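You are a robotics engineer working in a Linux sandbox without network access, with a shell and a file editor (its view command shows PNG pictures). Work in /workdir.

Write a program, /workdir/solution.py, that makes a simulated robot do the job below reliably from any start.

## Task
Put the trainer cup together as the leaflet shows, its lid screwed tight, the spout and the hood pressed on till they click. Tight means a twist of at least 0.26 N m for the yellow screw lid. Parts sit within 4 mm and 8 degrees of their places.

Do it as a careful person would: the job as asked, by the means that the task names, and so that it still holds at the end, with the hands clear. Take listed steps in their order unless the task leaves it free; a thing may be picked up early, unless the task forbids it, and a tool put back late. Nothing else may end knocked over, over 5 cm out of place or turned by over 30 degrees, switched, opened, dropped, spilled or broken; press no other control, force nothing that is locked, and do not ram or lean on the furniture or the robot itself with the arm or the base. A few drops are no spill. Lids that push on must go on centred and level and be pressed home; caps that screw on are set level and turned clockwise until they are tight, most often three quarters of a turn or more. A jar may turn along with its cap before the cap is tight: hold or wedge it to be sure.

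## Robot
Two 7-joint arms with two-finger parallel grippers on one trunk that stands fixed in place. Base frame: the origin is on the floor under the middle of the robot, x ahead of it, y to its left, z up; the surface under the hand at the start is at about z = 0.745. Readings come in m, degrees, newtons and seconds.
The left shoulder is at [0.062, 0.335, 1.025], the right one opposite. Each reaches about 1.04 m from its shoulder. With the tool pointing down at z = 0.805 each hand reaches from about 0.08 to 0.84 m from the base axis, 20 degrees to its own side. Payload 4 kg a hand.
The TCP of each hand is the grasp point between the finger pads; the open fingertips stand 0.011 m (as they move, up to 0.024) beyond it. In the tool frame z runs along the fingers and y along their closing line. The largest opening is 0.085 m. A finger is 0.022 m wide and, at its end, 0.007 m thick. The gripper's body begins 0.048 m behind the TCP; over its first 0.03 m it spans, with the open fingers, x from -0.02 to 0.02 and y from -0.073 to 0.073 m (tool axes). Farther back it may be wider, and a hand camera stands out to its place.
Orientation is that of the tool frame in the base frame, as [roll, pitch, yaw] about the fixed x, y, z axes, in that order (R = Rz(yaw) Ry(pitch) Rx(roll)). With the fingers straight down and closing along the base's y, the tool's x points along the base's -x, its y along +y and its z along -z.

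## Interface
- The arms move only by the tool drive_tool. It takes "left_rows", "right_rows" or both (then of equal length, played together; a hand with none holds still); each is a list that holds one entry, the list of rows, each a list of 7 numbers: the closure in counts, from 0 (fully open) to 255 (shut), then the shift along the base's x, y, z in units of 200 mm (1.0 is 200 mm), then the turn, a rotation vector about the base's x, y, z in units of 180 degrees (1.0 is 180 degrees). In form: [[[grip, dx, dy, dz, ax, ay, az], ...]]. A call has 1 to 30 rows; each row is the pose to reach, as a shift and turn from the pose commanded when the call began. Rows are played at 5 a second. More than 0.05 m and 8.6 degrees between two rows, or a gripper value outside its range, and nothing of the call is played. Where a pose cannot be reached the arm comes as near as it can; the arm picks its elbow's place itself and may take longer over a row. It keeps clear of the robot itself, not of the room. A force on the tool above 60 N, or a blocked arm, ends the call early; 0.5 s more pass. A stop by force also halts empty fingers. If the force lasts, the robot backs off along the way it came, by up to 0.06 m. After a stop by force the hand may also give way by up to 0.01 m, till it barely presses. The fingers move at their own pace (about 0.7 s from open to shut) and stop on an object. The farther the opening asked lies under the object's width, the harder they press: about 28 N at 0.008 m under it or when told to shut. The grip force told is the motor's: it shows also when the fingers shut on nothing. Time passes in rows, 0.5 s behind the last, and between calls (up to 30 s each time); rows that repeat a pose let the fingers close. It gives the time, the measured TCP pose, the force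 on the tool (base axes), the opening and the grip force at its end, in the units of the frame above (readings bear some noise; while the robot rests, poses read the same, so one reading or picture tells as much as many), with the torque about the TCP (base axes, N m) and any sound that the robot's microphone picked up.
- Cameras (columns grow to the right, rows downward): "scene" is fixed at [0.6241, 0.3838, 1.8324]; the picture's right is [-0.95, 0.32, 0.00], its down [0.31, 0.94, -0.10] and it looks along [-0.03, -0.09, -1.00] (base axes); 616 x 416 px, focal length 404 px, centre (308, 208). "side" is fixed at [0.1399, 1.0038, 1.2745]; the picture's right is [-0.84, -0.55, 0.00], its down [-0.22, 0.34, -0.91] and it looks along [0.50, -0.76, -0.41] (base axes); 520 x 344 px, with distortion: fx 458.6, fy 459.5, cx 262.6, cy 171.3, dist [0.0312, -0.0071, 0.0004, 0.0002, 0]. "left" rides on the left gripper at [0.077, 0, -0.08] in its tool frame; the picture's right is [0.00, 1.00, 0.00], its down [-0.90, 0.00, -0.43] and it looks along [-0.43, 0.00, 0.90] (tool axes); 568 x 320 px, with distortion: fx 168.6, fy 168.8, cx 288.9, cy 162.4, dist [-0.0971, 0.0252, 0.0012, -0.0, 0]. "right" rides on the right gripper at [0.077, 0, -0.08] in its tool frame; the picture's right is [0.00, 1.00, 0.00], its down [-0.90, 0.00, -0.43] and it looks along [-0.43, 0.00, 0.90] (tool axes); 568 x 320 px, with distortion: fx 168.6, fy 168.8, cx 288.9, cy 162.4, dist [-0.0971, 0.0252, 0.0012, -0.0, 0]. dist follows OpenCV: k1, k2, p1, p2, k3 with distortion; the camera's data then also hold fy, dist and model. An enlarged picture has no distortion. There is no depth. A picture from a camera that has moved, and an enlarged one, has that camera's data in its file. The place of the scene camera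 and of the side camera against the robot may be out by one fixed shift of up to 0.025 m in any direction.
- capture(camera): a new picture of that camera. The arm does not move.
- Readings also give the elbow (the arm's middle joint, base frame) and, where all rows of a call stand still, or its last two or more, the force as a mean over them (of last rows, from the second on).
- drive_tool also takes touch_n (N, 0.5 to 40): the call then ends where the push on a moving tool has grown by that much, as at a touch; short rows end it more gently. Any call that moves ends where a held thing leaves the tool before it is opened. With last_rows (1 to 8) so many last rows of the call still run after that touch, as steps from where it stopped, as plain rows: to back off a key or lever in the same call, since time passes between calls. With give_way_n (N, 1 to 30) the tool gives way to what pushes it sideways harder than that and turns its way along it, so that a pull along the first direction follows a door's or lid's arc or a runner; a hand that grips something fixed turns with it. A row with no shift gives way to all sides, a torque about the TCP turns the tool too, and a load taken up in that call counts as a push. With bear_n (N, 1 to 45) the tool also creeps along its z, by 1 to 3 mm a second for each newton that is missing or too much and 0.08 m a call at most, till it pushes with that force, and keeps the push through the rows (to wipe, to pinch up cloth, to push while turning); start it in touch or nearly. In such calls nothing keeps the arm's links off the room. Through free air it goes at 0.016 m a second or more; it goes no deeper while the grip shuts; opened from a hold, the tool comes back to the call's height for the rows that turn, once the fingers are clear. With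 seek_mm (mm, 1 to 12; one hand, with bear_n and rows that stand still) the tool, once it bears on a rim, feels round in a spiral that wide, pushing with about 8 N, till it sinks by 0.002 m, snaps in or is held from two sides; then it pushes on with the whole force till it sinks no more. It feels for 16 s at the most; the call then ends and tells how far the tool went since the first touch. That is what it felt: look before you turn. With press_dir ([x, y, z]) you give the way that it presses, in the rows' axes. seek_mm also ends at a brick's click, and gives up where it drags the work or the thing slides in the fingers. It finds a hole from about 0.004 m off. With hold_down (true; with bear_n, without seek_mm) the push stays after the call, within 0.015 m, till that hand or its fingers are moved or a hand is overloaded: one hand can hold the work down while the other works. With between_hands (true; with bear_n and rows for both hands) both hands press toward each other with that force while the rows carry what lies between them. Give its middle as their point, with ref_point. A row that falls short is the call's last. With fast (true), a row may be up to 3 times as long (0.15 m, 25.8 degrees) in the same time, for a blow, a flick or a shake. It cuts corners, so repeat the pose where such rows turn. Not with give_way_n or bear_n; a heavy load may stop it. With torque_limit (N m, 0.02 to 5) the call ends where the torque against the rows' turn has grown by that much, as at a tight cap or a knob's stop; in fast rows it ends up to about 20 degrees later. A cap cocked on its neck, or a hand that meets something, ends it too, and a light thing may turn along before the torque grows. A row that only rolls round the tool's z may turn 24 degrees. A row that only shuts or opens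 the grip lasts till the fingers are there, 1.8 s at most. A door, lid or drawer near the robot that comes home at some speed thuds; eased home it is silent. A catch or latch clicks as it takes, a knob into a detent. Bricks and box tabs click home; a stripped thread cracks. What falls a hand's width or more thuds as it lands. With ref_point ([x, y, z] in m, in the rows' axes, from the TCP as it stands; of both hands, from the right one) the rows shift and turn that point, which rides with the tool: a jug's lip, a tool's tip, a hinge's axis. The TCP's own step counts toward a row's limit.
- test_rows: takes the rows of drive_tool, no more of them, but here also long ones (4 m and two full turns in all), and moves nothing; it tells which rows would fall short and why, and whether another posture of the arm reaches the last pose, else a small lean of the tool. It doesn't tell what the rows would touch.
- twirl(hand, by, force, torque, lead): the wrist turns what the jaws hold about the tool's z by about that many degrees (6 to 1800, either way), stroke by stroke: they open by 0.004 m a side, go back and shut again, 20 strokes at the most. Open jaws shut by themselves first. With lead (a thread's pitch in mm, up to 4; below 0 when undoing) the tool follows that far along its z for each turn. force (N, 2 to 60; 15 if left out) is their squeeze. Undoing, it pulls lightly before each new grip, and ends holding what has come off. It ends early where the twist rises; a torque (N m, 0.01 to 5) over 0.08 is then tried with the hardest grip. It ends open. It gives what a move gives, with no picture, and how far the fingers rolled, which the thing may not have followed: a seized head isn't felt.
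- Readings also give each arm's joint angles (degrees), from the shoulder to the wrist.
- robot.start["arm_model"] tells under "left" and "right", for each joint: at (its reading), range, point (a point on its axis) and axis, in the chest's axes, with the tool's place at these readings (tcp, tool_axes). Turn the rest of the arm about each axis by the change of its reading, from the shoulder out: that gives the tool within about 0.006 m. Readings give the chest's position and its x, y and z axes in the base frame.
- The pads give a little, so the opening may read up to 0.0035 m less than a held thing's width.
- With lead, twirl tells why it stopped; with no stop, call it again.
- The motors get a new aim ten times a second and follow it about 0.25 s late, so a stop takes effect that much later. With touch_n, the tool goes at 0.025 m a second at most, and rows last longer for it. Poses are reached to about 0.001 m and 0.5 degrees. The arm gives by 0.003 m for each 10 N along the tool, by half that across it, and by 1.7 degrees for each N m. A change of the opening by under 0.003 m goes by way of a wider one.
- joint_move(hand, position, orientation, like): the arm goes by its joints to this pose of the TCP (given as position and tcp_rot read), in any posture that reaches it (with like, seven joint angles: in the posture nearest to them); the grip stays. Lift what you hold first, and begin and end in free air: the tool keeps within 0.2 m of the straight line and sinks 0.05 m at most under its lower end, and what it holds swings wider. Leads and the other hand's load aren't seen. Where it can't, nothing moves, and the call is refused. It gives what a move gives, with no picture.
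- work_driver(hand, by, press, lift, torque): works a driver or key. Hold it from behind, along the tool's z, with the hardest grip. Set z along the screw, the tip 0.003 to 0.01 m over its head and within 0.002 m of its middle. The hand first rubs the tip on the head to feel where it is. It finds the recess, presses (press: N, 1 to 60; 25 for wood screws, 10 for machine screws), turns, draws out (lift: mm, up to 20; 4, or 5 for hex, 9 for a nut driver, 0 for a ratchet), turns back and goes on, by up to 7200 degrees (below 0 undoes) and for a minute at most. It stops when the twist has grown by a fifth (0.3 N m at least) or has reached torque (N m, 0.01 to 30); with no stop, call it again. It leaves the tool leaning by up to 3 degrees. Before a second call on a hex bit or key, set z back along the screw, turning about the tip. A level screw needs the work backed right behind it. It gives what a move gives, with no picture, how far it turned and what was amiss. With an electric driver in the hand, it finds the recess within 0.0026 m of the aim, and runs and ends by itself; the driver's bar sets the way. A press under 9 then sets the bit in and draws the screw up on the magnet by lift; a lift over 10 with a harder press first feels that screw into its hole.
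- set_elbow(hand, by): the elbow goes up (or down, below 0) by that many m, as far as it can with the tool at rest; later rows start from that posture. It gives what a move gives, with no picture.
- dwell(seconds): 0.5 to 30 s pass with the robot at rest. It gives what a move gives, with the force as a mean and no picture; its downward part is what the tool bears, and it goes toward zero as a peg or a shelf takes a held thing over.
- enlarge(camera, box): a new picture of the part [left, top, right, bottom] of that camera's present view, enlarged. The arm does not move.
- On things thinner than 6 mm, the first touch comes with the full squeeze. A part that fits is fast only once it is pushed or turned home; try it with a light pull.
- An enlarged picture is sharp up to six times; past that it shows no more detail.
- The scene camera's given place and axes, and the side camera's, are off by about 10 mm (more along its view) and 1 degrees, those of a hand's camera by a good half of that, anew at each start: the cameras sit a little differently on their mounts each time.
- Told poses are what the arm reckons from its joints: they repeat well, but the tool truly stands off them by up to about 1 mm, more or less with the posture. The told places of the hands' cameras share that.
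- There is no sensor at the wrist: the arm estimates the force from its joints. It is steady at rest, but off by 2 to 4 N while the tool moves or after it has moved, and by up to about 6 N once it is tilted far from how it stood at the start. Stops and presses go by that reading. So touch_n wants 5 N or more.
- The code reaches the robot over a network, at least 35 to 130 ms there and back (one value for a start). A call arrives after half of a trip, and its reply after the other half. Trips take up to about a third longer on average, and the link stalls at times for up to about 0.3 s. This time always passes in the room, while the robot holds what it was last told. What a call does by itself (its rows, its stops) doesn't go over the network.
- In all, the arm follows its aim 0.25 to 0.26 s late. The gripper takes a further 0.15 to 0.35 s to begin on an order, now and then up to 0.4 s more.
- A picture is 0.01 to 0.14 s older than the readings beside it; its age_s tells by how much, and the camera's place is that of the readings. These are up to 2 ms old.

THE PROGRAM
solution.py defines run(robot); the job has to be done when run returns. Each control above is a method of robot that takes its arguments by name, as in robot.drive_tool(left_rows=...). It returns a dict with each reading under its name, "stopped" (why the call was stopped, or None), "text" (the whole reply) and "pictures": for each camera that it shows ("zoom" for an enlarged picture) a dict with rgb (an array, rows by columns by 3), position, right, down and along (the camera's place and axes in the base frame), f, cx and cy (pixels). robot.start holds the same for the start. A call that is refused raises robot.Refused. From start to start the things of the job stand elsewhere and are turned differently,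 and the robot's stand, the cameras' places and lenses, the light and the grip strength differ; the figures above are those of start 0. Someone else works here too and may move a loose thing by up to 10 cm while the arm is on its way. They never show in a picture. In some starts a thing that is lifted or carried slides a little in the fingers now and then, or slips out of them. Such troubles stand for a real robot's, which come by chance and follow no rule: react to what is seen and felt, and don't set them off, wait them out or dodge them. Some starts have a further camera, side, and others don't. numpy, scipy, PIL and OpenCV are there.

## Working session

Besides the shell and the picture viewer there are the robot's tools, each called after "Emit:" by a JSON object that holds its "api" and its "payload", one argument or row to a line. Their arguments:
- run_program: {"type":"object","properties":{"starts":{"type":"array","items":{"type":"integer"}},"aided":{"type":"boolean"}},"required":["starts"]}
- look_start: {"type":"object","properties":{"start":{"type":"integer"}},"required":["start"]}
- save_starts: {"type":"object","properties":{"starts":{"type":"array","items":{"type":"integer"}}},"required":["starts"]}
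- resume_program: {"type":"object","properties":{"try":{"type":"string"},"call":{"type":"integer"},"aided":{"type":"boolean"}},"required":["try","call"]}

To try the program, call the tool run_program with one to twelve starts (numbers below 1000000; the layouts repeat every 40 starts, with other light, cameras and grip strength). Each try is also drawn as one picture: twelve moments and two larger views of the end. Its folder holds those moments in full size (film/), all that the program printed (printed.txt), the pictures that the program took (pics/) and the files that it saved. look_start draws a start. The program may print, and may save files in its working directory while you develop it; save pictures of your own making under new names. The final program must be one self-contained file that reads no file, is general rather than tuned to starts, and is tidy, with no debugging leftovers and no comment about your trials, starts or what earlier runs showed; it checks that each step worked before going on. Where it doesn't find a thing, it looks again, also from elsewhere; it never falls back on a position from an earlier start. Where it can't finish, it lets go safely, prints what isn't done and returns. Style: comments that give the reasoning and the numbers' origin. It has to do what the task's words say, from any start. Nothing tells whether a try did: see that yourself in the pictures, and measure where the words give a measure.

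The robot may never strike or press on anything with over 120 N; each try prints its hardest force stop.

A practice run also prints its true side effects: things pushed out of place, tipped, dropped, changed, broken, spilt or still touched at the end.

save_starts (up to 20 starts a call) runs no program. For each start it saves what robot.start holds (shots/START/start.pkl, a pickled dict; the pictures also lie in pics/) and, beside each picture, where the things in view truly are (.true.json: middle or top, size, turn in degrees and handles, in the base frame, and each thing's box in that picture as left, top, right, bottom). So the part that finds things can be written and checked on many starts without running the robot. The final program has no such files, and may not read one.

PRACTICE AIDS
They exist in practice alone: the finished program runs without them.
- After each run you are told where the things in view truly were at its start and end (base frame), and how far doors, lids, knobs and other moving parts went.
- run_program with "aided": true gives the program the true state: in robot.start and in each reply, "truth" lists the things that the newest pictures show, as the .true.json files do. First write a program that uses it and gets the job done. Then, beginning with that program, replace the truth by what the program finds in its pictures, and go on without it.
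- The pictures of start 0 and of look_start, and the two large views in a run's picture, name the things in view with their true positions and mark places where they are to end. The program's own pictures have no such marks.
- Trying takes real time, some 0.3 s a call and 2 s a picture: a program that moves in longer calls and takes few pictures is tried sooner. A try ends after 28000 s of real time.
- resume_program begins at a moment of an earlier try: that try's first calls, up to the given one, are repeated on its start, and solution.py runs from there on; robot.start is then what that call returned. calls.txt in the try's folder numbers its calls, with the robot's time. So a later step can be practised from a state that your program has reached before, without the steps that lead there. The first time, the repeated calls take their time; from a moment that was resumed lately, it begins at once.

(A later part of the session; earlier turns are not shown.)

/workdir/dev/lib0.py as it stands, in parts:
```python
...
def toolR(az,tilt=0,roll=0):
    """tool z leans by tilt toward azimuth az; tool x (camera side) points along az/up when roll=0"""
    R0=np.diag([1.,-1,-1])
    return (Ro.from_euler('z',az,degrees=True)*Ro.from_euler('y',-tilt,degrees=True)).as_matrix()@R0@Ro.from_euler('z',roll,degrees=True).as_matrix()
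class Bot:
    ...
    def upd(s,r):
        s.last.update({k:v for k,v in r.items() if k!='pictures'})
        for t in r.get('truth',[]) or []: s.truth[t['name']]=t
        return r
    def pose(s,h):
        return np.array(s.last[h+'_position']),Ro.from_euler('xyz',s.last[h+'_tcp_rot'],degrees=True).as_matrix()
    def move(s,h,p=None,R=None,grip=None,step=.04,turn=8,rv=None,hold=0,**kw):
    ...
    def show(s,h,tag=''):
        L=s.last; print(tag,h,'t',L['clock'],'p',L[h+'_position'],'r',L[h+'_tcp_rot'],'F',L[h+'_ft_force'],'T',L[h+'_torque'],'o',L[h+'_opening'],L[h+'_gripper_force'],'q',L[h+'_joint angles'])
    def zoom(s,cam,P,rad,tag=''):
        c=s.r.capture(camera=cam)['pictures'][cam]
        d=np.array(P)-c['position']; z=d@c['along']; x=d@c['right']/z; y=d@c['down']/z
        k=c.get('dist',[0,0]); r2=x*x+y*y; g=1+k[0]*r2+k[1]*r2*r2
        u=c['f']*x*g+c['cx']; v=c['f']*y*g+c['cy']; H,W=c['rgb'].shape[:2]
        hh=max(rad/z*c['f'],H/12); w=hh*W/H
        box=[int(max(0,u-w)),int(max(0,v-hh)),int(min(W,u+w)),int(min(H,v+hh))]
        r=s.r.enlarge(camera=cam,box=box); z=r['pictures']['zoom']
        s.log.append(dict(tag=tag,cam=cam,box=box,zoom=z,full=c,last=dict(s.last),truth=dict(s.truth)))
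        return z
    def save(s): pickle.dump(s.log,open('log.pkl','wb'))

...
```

View /workdir/dev/a.png

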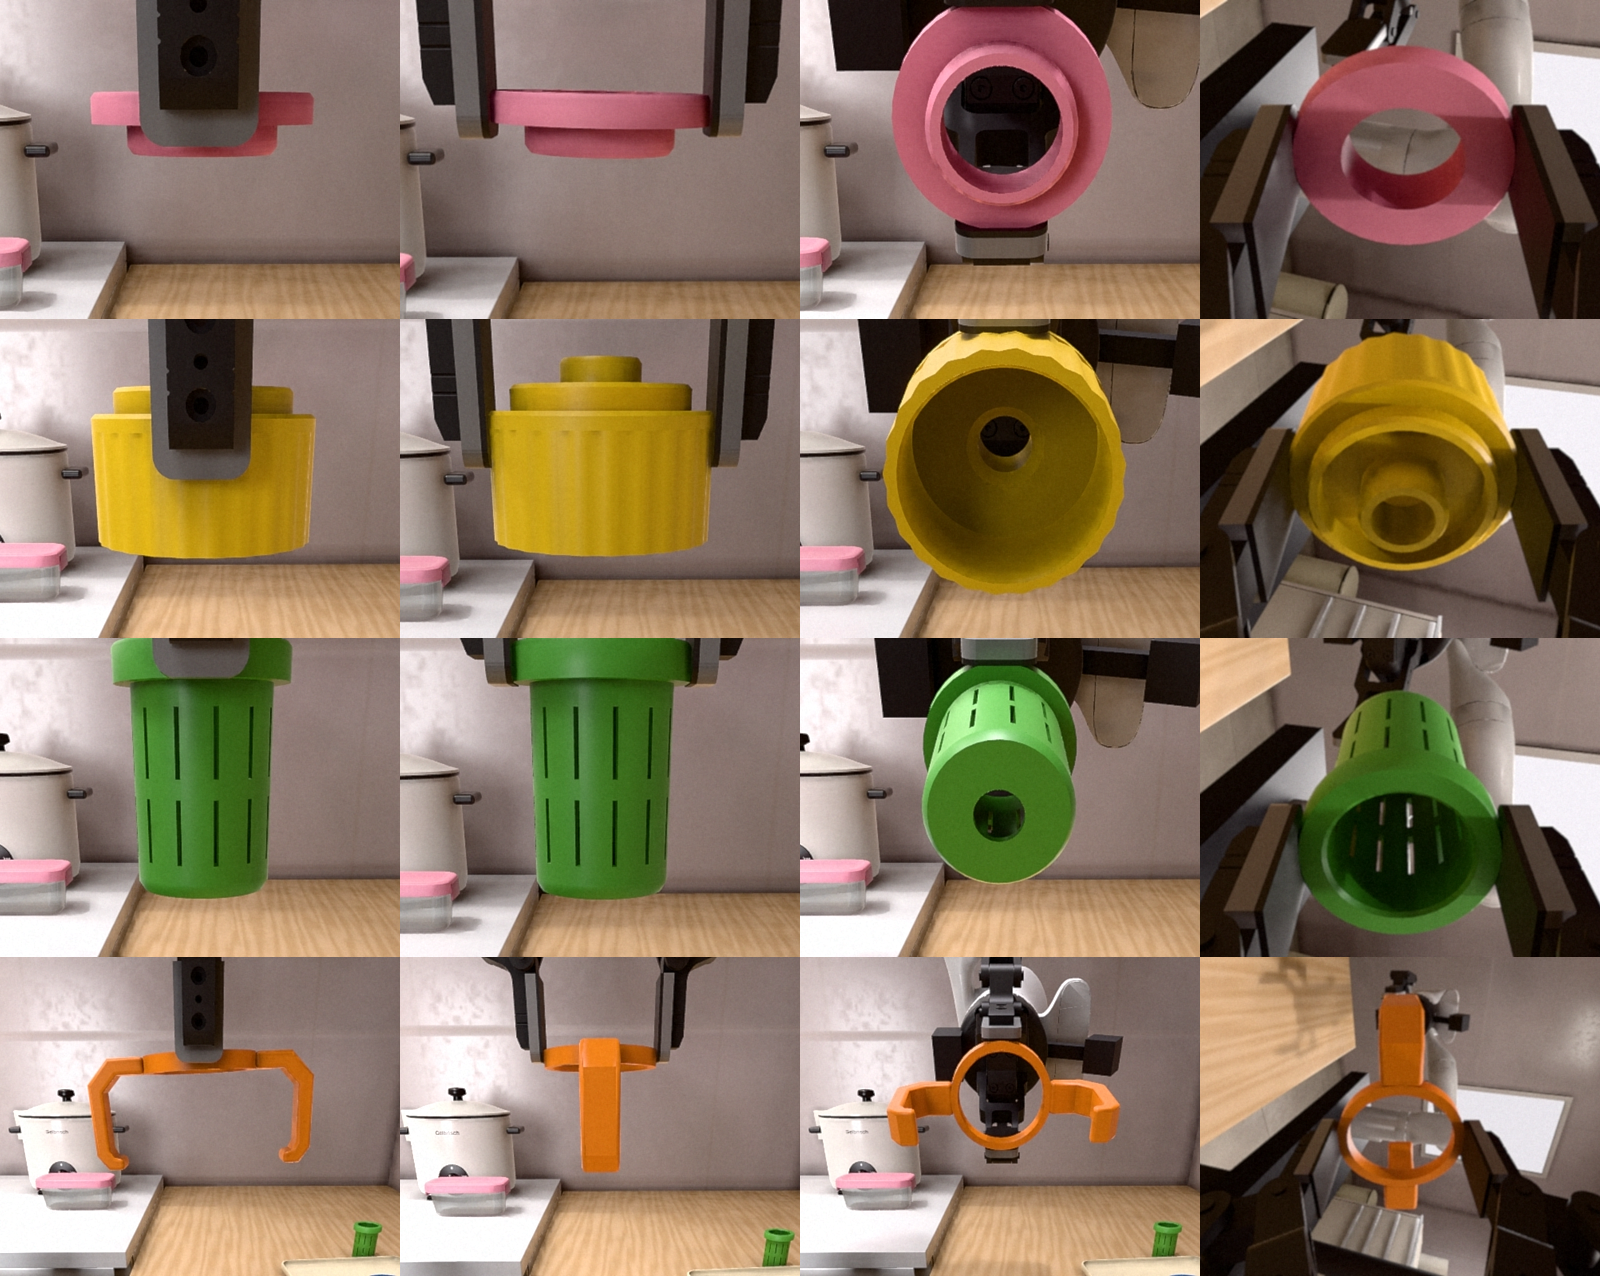

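```bash
cd /workdir; python3 - <<'E'
s=open('dev/lib0.py').read()
s=s.replace("c=s.r.capture(camera=cam)['pictures'][cam]\n","""c=dict(s.r.start['pictures'][cam]); p,R=s.pose(cam)
        c.update(position=p+R@[.077,0,-.08],right=R@[0,1,0],down=R@[-.903,0,-.43],along=R@[-.43,0,.903])
""").replace("full=c,","")
s+='''
def box(b,cam,box,tag):
    z=b.r.enlarge(camera=cam,box=box)['pictures']['zoom']
    b.log.append(dict(tag=tag,cam=cam,box=box,zoom=z,last=dict(b.last),truth=dict(b.truth)))
'''
s=s.replace("r=s.r.enlarge(camera=cam,box=box); z=","r=s.upd(s.r.enlarge(camera=cam,box=box)); z=")
open('dev/lib0.py','w').write(s)
E
cat > solution.py <<'E'
import sys,os,time; sys.path.insert(0,'/workdir/dev')
from lib0 import *
def run(robot):
    t0=time.time()
    b=Bot(robot); T=dict(b.truth)
    b.move('right',[.30,-.35,1.0],rv=[0,0,90-180]); b.show('right')
    b.move('left',rv=[0,0,b.last['left_joint angles'][6]])
    for i,(y,az) in enumerate(((.55,30),(.32,0),(.10,-30))):
        R=toolR(az,8); cam=np.array([.64,y,1.135]); b.move('left',cam-R@[.077,0,-.08],R,hold=3); b.show('left')
        box(b,'left',[64,0,514,254],'survey%d'%i)
        if i==1: box(b,'left',[0,0,568,320],'full')
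    for n in ('yellow screw lid','purple hood','teal spout','pink seal ring','blue trainer cup','white inner straw','green fruit basket','orange handle ring'):
        t=T[n]; c=np.array(t['centre'])
        d=c[:2]-[.062,.335]; az=np.degrees(np.arctan2(d[1],d[0])); tilt=12 if np.hypot(*d)<.72 else 25
        R=toolR(az,tilt); b.move('left',np.array([c[0]-.05,c[1],.93]),R,hold=3)
        b.zoom('left',c,max(t['size'])*.5+.035,n)
    b.save(); print('real',time.time()-t0)
E
```

```text
(no output)
```

Emit:
{"api": "run_program", "payload": {
  "starts": [41,42,43,44,45,47,48,51,53,60,61,67],
  "aided": true
}}

```text
start 41: the program ran to its end; ended at 34 s after 25 calls; force stops 0; side effects: none; picture: runs/008_start41/film.png
truly, at the start (base frame, m): blue trainer cup middle [0.5, 0.177, 0.799], turned 129.0 degrees; orange handle ring middle [0.449, 0.526, 0.775], turned 132.0 degrees; green fruit basket middle [0.431, 0.314, 0.777], turned -128.0 degrees; white inner straw middle [0.579, 0.424, 0.813], turned 77.0 degrees; pink seal ring middle [0.43, 0.0, 0.753], turned 15.0 degrees; yellow screw lid middle [0.553, -0.116, 0.767], turned 50.0 degrees; teal spout middle [0.417, 0.15, 0.763], turned 75.0 degrees; purple hood middle [0.606, -0.03, 0.772], turned 90.0 degrees; white tray middle [0.561, 0.015, 0.751], turned -90.0 degrees; cream tray middle [0.545, 0.478, 0.764], turned -103.0 degrees
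truly, at the end (base frame, m): blue trainer cup middle [0.5, 0.177, 0.799], turned 129.0 degrees; orange handle ring middle [0.449, 0.526, 0.775], turned 132.0 degrees; green fruit basket middle [0.431, 0.314, 0.777], turned -128.0 degrees; white inner straw middle [0.579, 0.424, 0.813], turned 77.0 degrees; pink seal ring middle [0.43, 0.0, 0.753], turned 15.0 degrees; yellow screw lid middle [0.553, -0.116, 0.767], turned 50.0 degrees; teal spout middle [0.417, 0.15, 0.763], turned 75.0 degrees; purple hood middle [0.606, -0.03, 0.772], turned 90.0 degrees; cream tray middle [0.545, 0.478, 0.764], turned -103.0 degrees
 right t 3.1 p [0.2995, -0.3501, 1.0004] r [-179.8, 0.0, 90.2] F [-0.6, 1.2, -2.4] T [-0.16, -0.03, -0.01] o 0.0852 0.1 q [19.1, -7.0, 21.5, 121.6, 2.8, 65.2, 91.2]
 left t 9.9 p [0.5838, 0.5168, 1.0454] r [180.0, -8.0, 30.1] F [0.5, 0.9, -0.7] T [-0.3, 0.21, 0.06] o 0.0852 0.0 q [-13.8, 28.7, 8.8, 69.2, -3.1, 74.5, -8.2]
 left t 12.4 p [0.5749, 0.3196, 1.0453] r [-179.9, -8.1, -0.3] F [1.7, 0.0, -0.4] T [-0.13, 0.42, 0.13] o 0.0852 0.2 q [0.5, 22.8, -0.9, 78.4, 0.7, 70.7, -1.3]
 left t 14.8 p [0.5836, 0.1322, 1.0447] r [-179.9, -7.9, -29.8] F [0.2, 0.5, -0.7] T [-0.15, -0.04, 0.09] o 0.0852 0.0 q [14.4, 29.8, -9.8, 67.8, 4.1, 74.9, 6.4]
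real 50.38381385803223

start 42: the program ran to its end; ended at 35 s after 25 calls; force stops 0; side effects: none; picture: runs/008_start42/film.png
truly, at the start (base frame, m): blue trainer cup middle [0.562, 0.276, 0.799], turned -11.0 degrees; orange handle ring middle [0.504, 0.573, 0.775], turned 115.0 degrees; green fruit basket middle [0.714, 0.681, 0.777], turned 154.0 degrees; white inner straw middle [0.656, 0.5, 0.813], turned 90.0 degrees; pink seal ring middle [0.67, 0.331, 0.751], turned -55.0 degrees; yellow screw lid middle [0.519, 0.375, 0.767], turned -75.0 degrees; teal spout middle [0.606, -0.02, 0.763], turned -133.0 degrees; purple hood middle [0.552, 0.054, 0.772], turned 65.0 degrees; white tray middle [0.611, 0.115, 0.751], turned -90.0 degrees
truly, at the end (base frame, m): blue trainer cup middle [0.562, 0.276, 0.799], turned -11.0 degrees; orange handle ring middle [0.504, 0.573, 0.775], turned 115.0 degrees; green fruit basket middle [0.714, 0.681, 0.777], turned 154.0 degrees; white inner straw middle [0.656, 0.5, 0.813], turned 90.0 degrees; pink seal ring middle [0.67, 0.331, 0.751], turned -55.0 degrees; yellow screw lid middle [0.519, 0.375, 0.767], turned -75.0 degrees; teal spout middle [0.606, -0.02, 0.763], turned -133.0 degrees; purple hood middle [0.552, 0.054, 0.772], turned 65.0 degrees; cream tray middle [0.611, 0.545, 0.764], turned -90.0 degrees
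 right t 3.0 p [0.2997, -0.3503, 0.9998] r [-179.8, -0.1, 89.8] F [1.7, 0.1, -0.6] T [0.0, 0.37, -0.17] o 0.0851 0.1 q [20.9, -7.0, 23.2, 121.7, 3.0, 65.0, 90.7]
 left t 9.7 p [0.5837, 0.5173, 1.0451] r [-180.0, -7.6, 29.9] F [-1.2, -1.1, 0.4] T [0.05, -0.16, -0.08] o 0.0851 0.2 q [-43.6, 36.7, -49.1, 67.2, 30.8, 80.5, -31.0]
 left t 12.0 p [0.5747, 0.3194, 1.045] r [-179.9, -7.9, 0.0] F [-1.7, -0.4, 0.8] T [0.2, -0.08, 0.05] o 0.0851 0.1 q [-31.7, 33.9, -59.0, 76.9, 32.2, 77.7, -25.8]
 left t 14.3 p [0.5837, 0.1325, 1.0449] r [179.9, -7.9, -29.9] F [-2.0, -1.0, 0.5] T [0.11, -0.11, -0.1] o 0.0851 0.0 q [-8.9, 41.5, -62.1, 66.6, 37.9, 83.1, -15.5]
real 44.031903982162476

start 43: the program ran to its end; ended at 34 s after 25 calls; force stops 0; side effects: none; picture: runs/008_start43/film.png
truly, at the start (base frame, m): blue trainer cup middle [0.512, 0.22, 0.799], turned -103.0 degrees; orange handle ring middle [0.463, 0.343, 0.773], turned 134.0 degrees; green fruit basket middle [0.554, 0.499, 0.78], turned 91.0 degrees; white inner straw middle [0.603, 0.401, 0.813], turned 102.0 degrees; pink seal ring middle [0.649, -0.113, 0.751], turned -162.0 degrees; yellow screw lid middle [0.546, -0.126, 0.767], turned 97.0 degrees; teal spout middle [0.415, 0.088, 0.763], turned 142.0 degrees; purple hood middle [0.626, 0.078, 0.772], turned -122.0 degrees; cream tray middle [0.55, 0.436, 0.764], turned -78.0 degrees; white tray middle [0.561, 0.015, 0.751], turned -78.0 degrees; trainer cup leaflet middle [0.794, 0.23, 0.878], turned -90.0 degrees
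truly, at the end (base frame, m): blue trainer cup middle [0.512, 0.22, 0.799], turned -103.0 degrees; orange handle ring middle [0.463, 0.343, 0.773], turned 134.0 degrees; green fruit basket middle [0.554, 0.499, 0.78], turned 91.0 degrees; white inner straw middle [0.603, 0.401, 0.813], turned 102.0 degrees; pink seal ring middle [0.649, -0.113, 0.751], turned -162.0 degrees; yellow screw lid middle [0.546, -0.126, 0.767], turned 97.0 degrees; teal spout middle [0.415, 0.088, 0.763], turned 142.0 degrees; purple hood middle [0.626, 0.078, 0.772], turned -122.0 degrees; cream tray middle [0.55, 0.436, 0.764], turned -78.0 degrees; trainer cup leaflet middle [0.794, 0.23, 0.878], turned -90.0 degrees; white tray middle [0.561, 0.015, 0.751], turned -78.0 degrees
 right t 3.1 p [0.3, -0.3501, 0.9998] r [179.9, 0.1, 89.7] F [-0.3, -1.9, -0.6] T [0.2, 0.09, -0.15] o 0.0852 0.1 q [7.0, -6.4, 10.6, 121.5, 1.4, 64.7, 92.7]
 left t 9.0 p [0.5838, 0.5178, 1.0454] r [179.9, -8.1, 30.0] F [1.7, 0.3, -0.5] T [-0.04, 0.28, -0.16] o 0.0852 0.1 q [-2.8, 29.8, 28.8, 69.9, -14.1, 75.5, -0.1]
 left t 11.2 p [0.575, 0.3197, 1.0456] r [179.9, -8.2, 0.1] F [0.2, -1.3, -1.0] T [0.31, 0.04, -0.12] o 0.0852 0.0 q [14.8, 23.1, 21.1, 79.1, -9.3, 71.2, 6.4]
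 left t 13.5 p [0.5837, 0.1323, 1.0452] r [-179.9, -8.0, -30.1] F [-0.3, -1.3, -0.8] T [0.1, 0.2, 0.02] o 0.0852 0.0 q [25.6, 29.2, 10.3, 68.3, -7.0, 75.1, 14.5]
real 42.35529923439026

start 44: the program ran to its end; ended at 33 s after 25 calls; force stops 0; side effects: none; picture: runs/008_start44/film.png
truly, at the start (base frame, m): blue trainer cup middle [0.653, 0.221, 0.799], turned -86.0 degrees; orange handle ring middle [0.59, 0.349, 0.773], turned 115.0 degrees; green fruit basket middle [0.596, 0.545, 0.78], turned -116.0 degrees; white inner straw middle [0.742, 0.446, 0.813], turned 100.0 degrees; pink seal ring middle [0.694, 0.301, 0.751], turned -46.0 degrees; yellow screw lid middle [0.686, -0.078, 0.767], turned -29.0 degrees; teal spout middle [0.783, 0.146, 0.767], turned 171.0 degrees; purple hood middle [0.567, 0.169, 0.768], turned 140.0 degrees
truly, at the end (base frame, m): blue trainer cup middle [0.653, 0.221, 0.799], turned -86.0 degrees; orange handle ring middle [0.59, 0.349, 0.773], turned 115.0 degrees; green fruit basket middle [0.596, 0.545, 0.78], turned -116.0 degrees; white inner straw middle [0.742, 0.446, 0.813], turned 100.0 degrees; pink seal ring middle [0.694, 0.301, 0.751], turned -46.0 degrees; yellow screw lid middle [0.686, -0.078, 0.767], turned -29.0 degrees; teal spout middle [0.783, 0.146, 0.767], turned 171.0 degrees; purple hood middle [0.567, 0.169, 0.768], turned 140.0 degrees; cream tray middle [0.69, 0.483, 0.764], turned -80.0 degrees; white tray middle [0.711, 0.065, 0.751], turned -90.0 degrees; trainer cup leaflet middle [0.942, 0.263, 0.878], turned -91.0 degrees
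 right t 3.1 p [0.2998, -0.35, 1.0] r [179.9, 0.0, 89.9] F [-0.4, 1.0, -1.7] T [-0.06, 0.01, -0.07] o 0.0851 0.0 q [19.5, -7.2, 21.8, 121.8, 2.9, 64.8, 90.8]
 left t 9.6 p [0.5842, 0.5176, 1.045] r [-179.9, -7.9, 30.0] F [0.1, 1.8, -1.3] T [-0.43, -0.04, -0.02] o 0.0851 0.0 q [-0.7, 30.6, 32.6, 69.6, -16.1, 76.2, 1.3]
 left t 11.8 p [0.5746, 0.3201, 1.0451] r [-179.9, -8.1, 0.3] F [-1.9, -0.2, -1.8] T [0.01, -0.53, 0.07] o 0.0851 0.2 q [17.1, 23.4, 24.7, 79.2, -10.7, 71.5, 7.5]
 left t 14.1 p [0.5839, 0.1327, 1.0453] r [179.9, -8.1, -29.9] F [0.1, 0.1, -1.3] T [-0.26, -0.08, -0.06] o 0.0851 0.1 q [27.3, 29.2, 13.5, 68.6, -8.9, 75.1, 15.7]
real 41.31659746170044

start 45: the program ran to its end; ended at 34 s after 25 calls; force stops 0; side effects: none; picture: runs/008_start45/film.png
truly, at the start (base frame, m): blue trainer cup middle [0.563, 0.352, 0.799], turned -139.0 degrees; orange handle ring middle [0.438, 0.329, 0.773], turned -23.0 degrees; green fruit basket middle [0.597, 0.697, 0.78], turned 118.0 degrees; white inner straw middle [0.563, 0.583, 0.813], turned 84.0 degrees; pink seal ring middle [0.415, 0.215, 0.751], turned 131.0 degrees; yellow screw lid middle [0.591, 0.024, 0.767], turned 56.0 degrees; teal spout middle [0.552, 0.224, 0.767], turned 71.0 degrees; purple hood middle [0.705, 0.107, 0.768], turned 69.0 degrees; cream tray middle [0.523, 0.633, 0.764], turned -96.0 degrees; white tray middle [0.561, 0.165, 0.751], turned -90.0 degrees
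truly, at the end (base frame, m): blue trainer cup middle [0.563, 0.352, 0.799], turned -139.0 degrees; orange handle ring middle [0.438, 0.329, 0.773], turned -23.0 degrees; green fruit basket middle [0.597, 0.697, 0.78], turned 118.0 degrees; white inner straw middle [0.563, 0.583, 0.813], turned 84.0 degrees; pink seal ring middle [0.415, 0.215, 0.751], turned 131.0 degrees; yellow screw lid middle [0.591, 0.024, 0.767], turned 56.0 degrees; teal spout middle [0.552, 0.224, 0.767], turned 71.0 degrees; purple hood middle [0.705, 0.107, 0.768], turned 69.0 degrees; white tray middle [0.561, 0.165, 0.751], turned -90.0 degrees; cream tray middle [0.523, 0.633, 0.764], turned -96.0 degrees; trainer cup leaflet middle [0.797, 0.372, 0.878], turned -91.0 degrees
 right t 3.7 p [0.3006, -0.3502, 0.9997] r [179.8, -0.1, 89.9] F [-1.4, 1.7, 0.8] T [-0.2, 0.05, -0.18] o 0.0853 0.2 q [20.8, -7.3, 23.1, 121.8, 3.0, 64.7, 90.7]
 left t 10.2 p [0.5833, 0.5173, 1.0451] r [180.0, -7.8, 30.2] F [0.6, 0.7, 0.1] T [-0.21, 0.1, -0.09] o 0.0853 0.1 q [-12.0, 28.9, 12.2, 69.1, -5.0, 74.9, -6.9]
 left t 12.4 p [0.5746, 0.3201, 1.0456] r [179.8, -7.9, 0.0] F [-0.1, 0.9, -1.2] T [-0.18, 0.05, 0.11] o 0.0853 0.1 q [2.3, 22.8, 2.3, 78.3, -1.1, 70.9, 0.0]
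 left t 14.7 p [0.583, 0.1326, 1.0451] r [179.8, -7.9, -29.7] F [0.5, 1.2, -0.5] T [-0.13, 0.1, 0.1] o 0.0853 0.0 q [15.7, 29.5, -7.0, 68.0, 2.1, 74.8, 7.7]
real 50.77773976325989

start 47: the program ran to its end; ended at 32 s after 25 calls; force stops 0; side effects: none; picture: runs/008_start47/film.png
truly, at the start (base frame, m): blue trainer cup middle [0.708, 0.278, 0.799], turned 135.0 degrees; orange handle ring middle [0.509, 0.479, 0.773], turned 74.0 degrees; green fruit basket middle [0.613, 0.44, 0.78], turned 145.0 degrees; white inner straw middle [0.686, 0.396, 0.813], turned 85.0 degrees; pink seal ring middle [0.604, -0.103, 0.754], turned 66.0 degrees; yellow screw lid middle [0.609, 0.162, 0.767], turned 177.0 degrees; teal spout middle [0.605, 0.064, 0.767], turned -107.0 degrees; purple hood middle [0.71, 0.165, 0.768], turned 82.0 degrees; white tray middle [0.661, 0.015, 0.751], turned -90.0 degrees
truly, at the end (base frame, m): blue trainer cup middle [0.708, 0.278, 0.799], turned 135.0 degrees; orange handle ring middle [0.509, 0.479, 0.773], turned 74.0 degrees; green fruit basket middle [0.613, 0.44, 0.78], turned 145.0 degrees; white inner straw middle [0.686, 0.396, 0.813], turned 85.0 degrees; pink seal ring middle [0.604, -0.103, 0.754], turned 66.0 degrees; yellow screw lid middle [0.609, 0.162, 0.767], turned 177.0 degrees; teal spout middle [0.605, 0.064, 0.767], turned -107.0 degrees; purple hood middle [0.71, 0.165, 0.768], turned 82.0 degrees; cream tray middle [0.646, 0.445, 0.764], turned -95.0 degrees
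 right t 3.0 p [0.3001, -0.3509, 1.0004] r [180.0, -0.1, 89.9] F [1.4, 1.7, 0.4] T [-0.18, 0.26, 0.22] o 0.0853 0.1 q [8.2, -6.5, 12.2, 121.5, 1.4, 64.8, 93.2]
 left t 10.2 p [0.5836, 0.5176, 1.0452] r [-179.9, -8.0, 29.8] F [0.5, 1.0, 0.1] T [-0.09, -0.06, -0.19] o 0.0853 0.1 q [16.6, 43.8, 77.6, 70.5, -45.6, 88.3, 21.2]
 left t 12.4 p [0.5746, 0.3201, 1.0448] r [-179.9, -7.9, 0.2] F [0.1, 2.2, 0.0] T [-0.16, -0.23, -0.08] o 0.0853 0.1 q [42.4, 37.7, 77.2, 80.0, -40.7, 83.4, 31.4]
 left t 14.7 p [0.5833, 0.1324, 1.0449] r [-179.9, -7.9, -30.0] F [0.9, 0.8, -0.1] T [0.04, 0.0, 0.04] o 0.0853 0.0 q [53.0, 40.4, 68.7, 69.7, -41.9, 86.2, 38.0]
real 45.82998061180115

start 48: the program ran to its end; ended at 36 s after 25 calls; force stops 0; side effects: none; picture: runs/008_start48/film.png
truly, at the start (base frame, m): blue trainer cup middle [0.716, 0.364, 0.799], turned -122.0 degrees; orange handle ring middle [0.507, 0.442, 0.775], turned -158.0 degrees; green fruit basket middle [0.645, 0.664, 0.777], turned -91.0 degrees; white inner straw middle [0.69, 0.488, 0.813], turned 84.0 degrees; pink seal ring middle [0.712, 0.15, 0.755], turned 163.0 degrees; yellow screw lid middle [0.497, 0.29, 0.767], turned 6.0 degrees; teal spout middle [0.691, 0.272, 0.763], turned 133.0 degrees; purple hood middle [0.759, -0.03, 0.768], turned 55.0 degrees; cream tray middle [0.65, 0.537, 0.764], turned -96.0 degrees; white tray middle [0.657, 0.125, 0.751], turned -93.0 degrees
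truly, at the end (base frame, m): blue trainer cup middle [0.716, 0.364, 0.799], turned -122.0 degrees; orange handle ring middle [0.507, 0.442, 0.775], turned -158.0 degrees; green fruit basket middle [0.645, 0.664, 0.777], turned -91.0 degrees; white inner straw middle [0.69, 0.488, 0.813], turned 84.0 degrees; pink seal ring middle [0.712, 0.15, 0.755], turned 163.0 degrees; yellow screw lid middle [0.497, 0.29, 0.767], turned 6.0 degrees; teal spout middle [0.691, 0.272, 0.763], turned 133.0 degrees; purple hood middle [0.759, -0.03, 0.768], turned 55.0 degrees; cream tray middle [0.65, 0.537, 0.764], turned -96.0 degrees; white tray middle [0.657, 0.125, 0.751], turned -93.0 degrees
 right t 3.8 p [0.3009, -0.3501, 1.0003] r [180.0, -0.1, 90.2] F [1.1, 0.6, 0.1] T [-0.14, 0.38, 0.0] o 0.0851 0.1 q [20.9, -7.2, 23.2, 121.7, 3.0, 64.9, 91.1]
 left t 10.2 p [0.5838, 0.517, 1.045] r [-179.9, -8.2, 29.9] F [-1.2, 1.0, 2.3] T [-0.21, 0.01, -0.06] o 0.0851 0.0 q [-13.3, 28.6, 9.6, 69.5, -3.3, 74.2, -7.8]
 left t 12.6 p [0.5751, 0.3197, 1.0454] r [-179.8, -8.1, -0.1] F [-1.2, 2.6, 0.6] T [-0.29, -0.1, -0.08] o 0.0851 0.1 q [1.0, 22.8, -0.2, 78.4, 0.4, 70.7, -1.3]
 left t 15.1 p [0.5836, 0.1323, 1.0453] r [-179.8, -8.0, -29.8] F [-0.2, -0.8, 1.1] T [0.19, -0.06, 0.04] o 0.0851 0.0 q [14.8, 29.7, -9.1, 68.0, 3.9, 74.7, 6.6]
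real 52.258610248565674

start 51: the program ran to its end; ended at 34 s after 25 calls; force stops 0; side effects: none; picture: runs/008_start51/film.png
truly, at the start (base frame, m): blue trainer cup middle [0.67, 0.336, 0.799], turned -121.0 degrees; orange handle ring middle [0.508, 0.638, 0.775], turned 21.0 degrees; green fruit basket middle [0.66, 0.586, 0.78], turned 81.0 degrees; white inner straw middle [0.642, 0.531, 0.813], turned 87.0 degrees; pink seal ring middle [0.599, 0.242, 0.751], turned 34.0 degrees; yellow screw lid middle [0.509, 0.289, 0.767], turned 57.0 degrees; teal spout middle [0.459, 0.052, 0.763], turned 178.0 degrees; purple hood middle [0.644, -0.017, 0.768], turned 114.0 degrees; white tray middle [0.611, 0.115, 0.751], turned -90.0 degrees; cream tray middle [0.599, 0.578, 0.764], turned -93.0 degrees
truly, at the end (base frame, m): blue trainer cup middle [0.67, 0.336, 0.799], turned -121.0 degrees; orange handle ring middle [0.508, 0.638, 0.775], turned 21.0 degrees; green fruit basket middle [0.66, 0.586, 0.78], turned 81.0 degrees; white inner straw middle [0.642, 0.531, 0.813], turned 87.0 degrees; pink seal ring middle [0.599, 0.242, 0.751], turned 34.0 degrees; yellow screw lid middle [0.509, 0.289, 0.767], turned 57.0 degrees; teal spout middle [0.459, 0.052, 0.763], turned 178.0 degrees; purple hood middle [0.644, -0.017, 0.768], turned 114.0 degrees; cream tray middle [0.599, 0.578, 0.764], turned -93.0 degrees
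 right t 3.1 p [0.2996, -0.35, 0.9993] r [180.0, -0.2, 89.9] F [3.0, 0.8, -2.2] T [-0.09, 0.61, -0.08] o 0.0853 0.1 q [20.7, -7.2, 23.1, 121.9, 2.9, 64.8, 91.0]
 left t 10.1 p [0.5839, 0.5177, 1.0445] r [-179.8, -7.9, 29.9] F [1.6, -0.2, 1.0] T [0.11, 0.22, 0.03] o 0.0853 0.1 q [-6.8, 29.4, 21.3, 69.4, -9.7, 75.2, -3.2]
 left t 12.4 p [0.5747, 0.3202, 1.0454] r [-179.8, -8.1, -0.1] F [-0.6, -2.2, 0.4] T [0.23, -0.11, 0.25] o 0.0853 0.1 q [10.0, 22.8, 13.5, 78.7, -5.7, 71.0, 3.8]
 left t 14.8 p [0.5831, 0.1326, 1.0446] r [-179.8, -7.9, -30.0] F [-0.9, -0.2, 0.0] T [-0.06, 0.15, 0.12] o 0.0853 0.1 q [21.8, 29.1, 3.4, 68.3, -3.0, 74.8, 11.6]
real 42.95475697517395

start 53: the program ran to its end; ended at 36 s after 25 calls; force stops 0; side effects: none; picture: runs/008_start53/film.png
truly, at the start (base frame, m): blue trainer cup middle [0.558, 0.267, 0.799], turned -128.0 degrees; orange handle ring middle [0.471, 0.489, 0.775], turned 15.0 degrees; green fruit basket middle [0.452, 0.236, 0.777], turned -5.0 degrees; white inner straw middle [0.604, 0.434, 0.813], turned 99.0 degrees; pink seal ring middle [0.426, -0.061, 0.754], turned -35.0 degrees; yellow screw lid middle [0.505, -0.018, 0.771], turned 90.0 degrees; teal spout middle [0.645, 0.227, 0.763], turned -112.0 degrees; purple hood middle [0.536, -0.126, 0.768], turned 167.0 degrees; cream tray middle [0.553, 0.471, 0.764], turned -81.0 degrees; white tray middle [0.555, 0.027, 0.751], turned -90.0 degrees; trainer cup leaflet middle [0.792, 0.231, 0.878], turned -90.0 degrees
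truly, at the end (base frame, m): blue trainer cup middle [0.558, 0.267, 0.799], turned -128.0 degrees; orange handle ring middle [0.471, 0.489, 0.775], turned 15.0 degrees; green fruit basket middle [0.452, 0.236, 0.777], turned -5.0 degrees; white inner straw middle [0.604, 0.434, 0.813], turned 99.0 degrees; pink seal ring middle [0.426, -0.061, 0.754], turned -35.0 degrees; yellow screw lid middle [0.505, -0.018, 0.771], turned 90.0 degrees; teal spout middle [0.645, 0.227, 0.763], turned -112.0 degrees; purple hood middle [0.536, -0.126, 0.768], turned 167.0 degrees; cream tray middle [0.553, 0.471, 0.764], turned -81.0 degrees
 right t 3.2 p [0.3001, -0.3506, 0.9996] r [179.8, 0.1, 89.9] F [1.4, 0.5, -0.4] T [-0.12, 0.27, 0.13] o 0.0851 0.1 q [20.6, -7.3, 22.7, 121.9, 3.2, 64.6, 90.6]
 left t 9.5 p [0.5841, 0.5175, 1.0448] r [179.9, -7.9, 30.2] F [0.4, 0.4, -0.2] T [-0.16, 0.12, 0.01] o 0.0851 0.1 q [-5.9, 29.5, 23.3, 69.5, -11.1, 75.3, -2.5]
 left t 11.8 p [0.5749, 0.3196, 1.0451] r [-179.8, -8.2, 0.0] F [-0.4, 0.7, -0.1] T [-0.11, -0.12, -0.01] o 0.0851 0.1 q [11.3, 22.8, 15.4, 78.9, -6.4, 70.9, 4.2]
 left t 14.1 p [0.5837, 0.1322, 1.0449] r [179.9, -8.0, -29.9] F [-0.2, -0.2, -0.4] T [-0.04, 0.04, 0.17] o 0.0851 0.0 q [22.5, 29.2, 5.0, 68.3, -4.3, 74.8, 12.4]
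real 51.10292720794678

start 60: the program ran to its end; ended at 36 s after 25 calls; force stops 0; side effects: none; picture: runs/008_start60/film.png
truly, at the start (base frame, m): blue trainer cup middle [0.619, 0.345, 0.799], turned 91.0 degrees; orange handle ring middle [0.474, 0.475, 0.773], turned -10.0 degrees; green fruit basket middle [0.645, 0.661, 0.78], turned 111.0 degrees; white inner straw middle [0.597, 0.57, 0.813], turned 72.0 degrees; pink seal ring middle [0.59, 0.108, 0.755], turned 152.0 degrees; yellow screw lid middle [0.499, 0.388, 0.767], turned 89.0 degrees; teal spout middle [0.519, 0.15, 0.767], turned -174.0 degrees; purple hood middle [0.592, 0.027, 0.768], turned 111.0 degrees; cream tray middle [0.567, 0.627, 0.764], turned -108.0 degrees; white tray middle [0.611, 0.165, 0.751], turned -90.0 degrees
truly, at the end (base frame, m): blue trainer cup middle [0.619, 0.345, 0.799], turned 91.0 degrees; orange handle ring middle [0.474, 0.475, 0.773], turned -10.0 degrees; green fruit basket middle [0.645, 0.661, 0.78], turned 111.0 degrees; white inner straw middle [0.597, 0.57, 0.813], turned 72.0 degrees; pink seal ring middle [0.59, 0.108, 0.755], turned 152.0 degrees; yellow screw lid middle [0.499, 0.388, 0.767], turned 89.0 degrees; teal spout middle [0.519, 0.15, 0.767], turned -174.0 degrees; purple hood middle [0.592, 0.027, 0.768], turned 111.0 degrees; cream tray middle [0.567, 0.627, 0.764], turned -108.0 degrees; white tray middle [0.611, 0.165, 0.751], turned -90.0 degrees; trainer cup leaflet middle [0.835, 0.357, 0.878], turned -90.0 degrees
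 right t 3.8 p [0.3001, -0.3498, 1.0] r [-179.8, 0.0, 90.0] F [-0.7, -0.2, -0.1] T [0.13, -0.12, 0.13] o 0.0851 0.0 q [29.8, -7.8, 30.7, 121.8, 4.4, 65.1, 88.9]
 left t 10.2 p [0.5842, 0.5174, 1.0448] r [179.9, -8.1, 30.3] F [1.0, -0.7, -0.5] T [0.06, 0.15, 0.03] o 0.0851 0.1 q [-0.8, 30.3, 32.5, 70.0, -16.1, 75.8, 1.0]
 left t 12.6 p [0.575, 0.3195, 1.0449] r [-179.8, -8.0, 0.1] F [-0.4, 1.1, -0.6] T [0.02, -0.03, 0.11] o 0.0851 0.2 q [17.2, 23.5, 24.6, 79.0, -10.5, 71.6, 7.4]
 left t 15.1 p [0.5841, 0.1327, 1.0448] r [179.9, -8.1, -30.0] F [0.5, -0.2, -0.5] T [0.17, 0.25, 0.01] o 0.0851 0.0 q [27.2, 29.3, 13.4, 68.6, -8.9, 75.1, 15.8]
real 50.760159969329834

start 61: the program ran to its end; ended at 33 s after 25 calls; force stops 0; side effects: none; picture: runs/008_start61/film.png
truly, at the start (base frame, m): blue trainer cup middle [0.742, 0.236, 0.799], turned 125.0 degrees; orange handle ring middle [0.785, 0.582, 0.773], turned 95.0 degrees; green fruit basket middle [0.568, 0.338, 0.777], turned -32.0 degrees; white inner straw middle [0.706, 0.45, 0.813], turned 90.0 degrees; pink seal ring middle [0.641, 0.208, 0.751], turned 90.0 degrees; yellow screw lid middle [0.595, 0.063, 0.771], turned 103.0 degrees; teal spout middle [0.47, -0.016, 0.763], turned 0.0 degrees; purple hood middle [0.73, 0.123, 0.772], turned 15.0 degrees; cream tray middle [0.661, 0.495, 0.764], turned -90.0 degrees; white tray middle [0.661, 0.065, 0.751], turned -90.0 degrees
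truly, at the end (base frame, m): blue trainer cup middle [0.742, 0.236, 0.799], turned 125.0 degrees; orange handle ring middle [0.785, 0.582, 0.773], turned 95.0 degrees; green fruit basket middle [0.568, 0.338, 0.777], turned -32.0 degrees; white inner straw middle [0.706, 0.45, 0.813], turned 90.0 degrees; pink seal ring middle [0.641, 0.208, 0.751], turned 90.0 degrees; yellow screw lid middle [0.595, 0.063, 0.771], turned 103.0 degrees; teal spout middle [0.47, -0.016, 0.763], turned 0.0 degrees; purple hood middle [0.73, 0.123, 0.772], turned 15.0 degrees; cream tray middle [0.661, 0.495, 0.764], turned -90.0 degrees; trainer cup leaflet middle [0.894, 0.28, 0.878], turned -90.0 degrees
 right t 3.0 p [0.2997, -0.3508, 1.0003] r [-179.9, -0.4, 90.0] F [1.2, -0.6, -0.4] T [0.14, 0.17, 0.3] o 0.0851 0.0 q [15.0, -6.8, 18.4, 121.6, 2.0, 65.0, 92.4]
 left t 8.9 p [0.5835, 0.5176, 1.0447] r [179.9, -8.2, 30.0] F [0.0, -2.5, -1.0] T [0.23, -0.05, 0.19] o 0.0851 0.0 q [-5.3, 29.3, 24.1, 70.0, -11.4, 74.9, -2.0]
 left t 11.2 p [0.5745, 0.3197, 1.0452] r [180.0, -8.0, 0.0] F [0.1, -2.1, 0.2] T [0.14, 0.0, 0.22] o 0.0851 0.1 q [11.4, 22.9, 15.8, 78.9, -6.9, 71.1, 4.6]
 left t 13.6 p [0.5837, 0.1328, 1.045] r [-179.9, -7.9, -30.0] F [0.1, -1.8, -1.7] T [0.05, 0.14, 0.13] o 0.0851 0.0 q [22.9, 29.2, 5.5, 68.2, -4.3, 74.9, 12.6]
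real 48.77073431015015

start 67: the program ran to its end; ended at 33 s after 25 calls; force stops 0; side effects: none; picture: runs/008_start67/film.png
truly, at the start (base frame, m): blue trainer cup middle [0.743, 0.259, 0.799], turned 89.0 degrees; orange handle ring middle [0.758, 0.365, 0.773], turned 12.0 degrees; green fruit basket middle [0.557, 0.364, 0.777], turned 157.0 degrees; white inner straw middle [0.733, 0.465, 0.813], turned 85.0 degrees; pink seal ring middle [0.565, 0.019, 0.751], turned -178.0 degrees; yellow screw lid middle [0.618, 0.263, 0.767], turned -143.0 degrees; teal spout middle [0.633, 0.143, 0.767], turned -21.0 degrees; purple hood middle [0.646, 0.077, 0.772], turned -111.0 degrees; cream tray middle [0.692, 0.514, 0.764], turned -95.0 degrees
truly, at the end (base frame, m): blue trainer cup middle [0.743, 0.259, 0.799], turned 89.0 degrees; orange handle ring middle [0.758, 0.365, 0.773], turned 12.0 degrees; green fruit basket middle [0.557, 0.364, 0.777], turned 157.0 degrees; white inner straw middle [0.733, 0.465, 0.813], turned 85.0 degrees; pink seal ring middle [0.565, 0.019, 0.751], turned -178.0 degrees; yellow screw lid middle [0.618, 0.263, 0.767], turned -143.0 degrees; teal spout middle [0.633, 0.143, 0.767], turned -21.0 degrees; purple hood middle [0.646, 0.077, 0.772], turned -111.0 degrees; cream tray middle [0.692, 0.514, 0.764], turned -95.0 degrees; trainer cup leaflet middle [0.942, 0.278, 0.878], turned -90.0 degrees; white tray middle [0.704, 0.061, 0.751], turned -95.0 degrees
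 right t 3.1 p [0.2996, -0.3503, 0.9993] r [179.8, -0.1, 90.1] F [1.8, -1.3, 0.2] T [0.25, 0.25, 0.14] o 0.0851 0.1 q [19.6, -7.3, 22.1, 122.0, 2.9, 64.7, 91.2]
 left t 9.1 p [0.5836, 0.5172, 1.0445] r [-179.8, -7.9, 29.8] F [-0.9, 1.6, -1.1] T [-0.45, -0.08, -0.09] o 0.0851 0.0 q [-3.6, 29.9, 27.1, 69.6, -12.8, 75.6, -0.8]
 left t 11.4 p [0.5752, 0.32, 1.0452] r [-179.7, -8.0, 0.1] F [-0.4, 0.5, -0.6] T [-0.01, -0.02, -0.14] o 0.0851 0.1 q [12.4, 23.1, 17.1, 78.7, -7.1, 71.3, 4.7]
 left t 13.8 p [0.5839, 0.1323, 1.0451] r [180.0, -8.2, -30.0] F [0.3, 0.3, -0.3] T [-0.04, 0.06, -0.18] o 0.0851 0.1 q [24.6, 29.1, 8.5, 68.6, -6.2, 74.7, 13.8]
real 48.009092807769775
```

```bash
cd /workdir
python3 - <<'E'
import pickle,cv2,numpy as np,glob
t=[];u=[]
for f in sorted(glob.glob('runs/008_*/log.pkl')):
    L={l['tag']:l for l in pickle.load(open(f,'rb'))}
    z=L['survey1']['zoom']; t.append(cv2.resize(z['rgb'],(530,299)))
    u.append(np.vstack([cv2.resize(L[n]['zoom']['rgb'][:,124:444],(133,133),interpolation=cv2.INTER_AREA) for n in ('yellow screw lid','pink seal ring','white inner straw','orange handle ring','teal spout')]))
print({k:v for k,v in z.items() if k!='rgb'},{k:v for k,v in L['full']['zoom'].items() if k!='rgb'})
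cv2.imwrite('dev/a.png',np.vstack([np.hstack(t[i:i+3]) for i in range(0,12,3)])[...,::-1])
cv2.imwrite('dev/b.png',np.hstack(u)[...,::-1])
E
```

```text
{'position': array([0.6415, 0.3192, 1.136 ]), 'right': array([ 0.0026, -1.    , -0.0031]), 'down': array([-0.9535, -0.0034,  0.3014]), 'along': array([-0.3014,  0.0022, -0.9535]), 'f': 193.2, 'cx': 283.8, 'cy': 203.5, 'age_s': 0.046} {'position': array([0.6414, 0.3191, 1.136 ]), 'right': array([ 0.0026, -1.    , -0.0031]), 'down': array([-0.9535, -0.0033,  0.3015]), 'along': array([-0.3015,  0.0022, -0.9535]), 'f': 155.8, 'cx': 287.2, 'cy': 162.8, 'age_s': 0.037}
```

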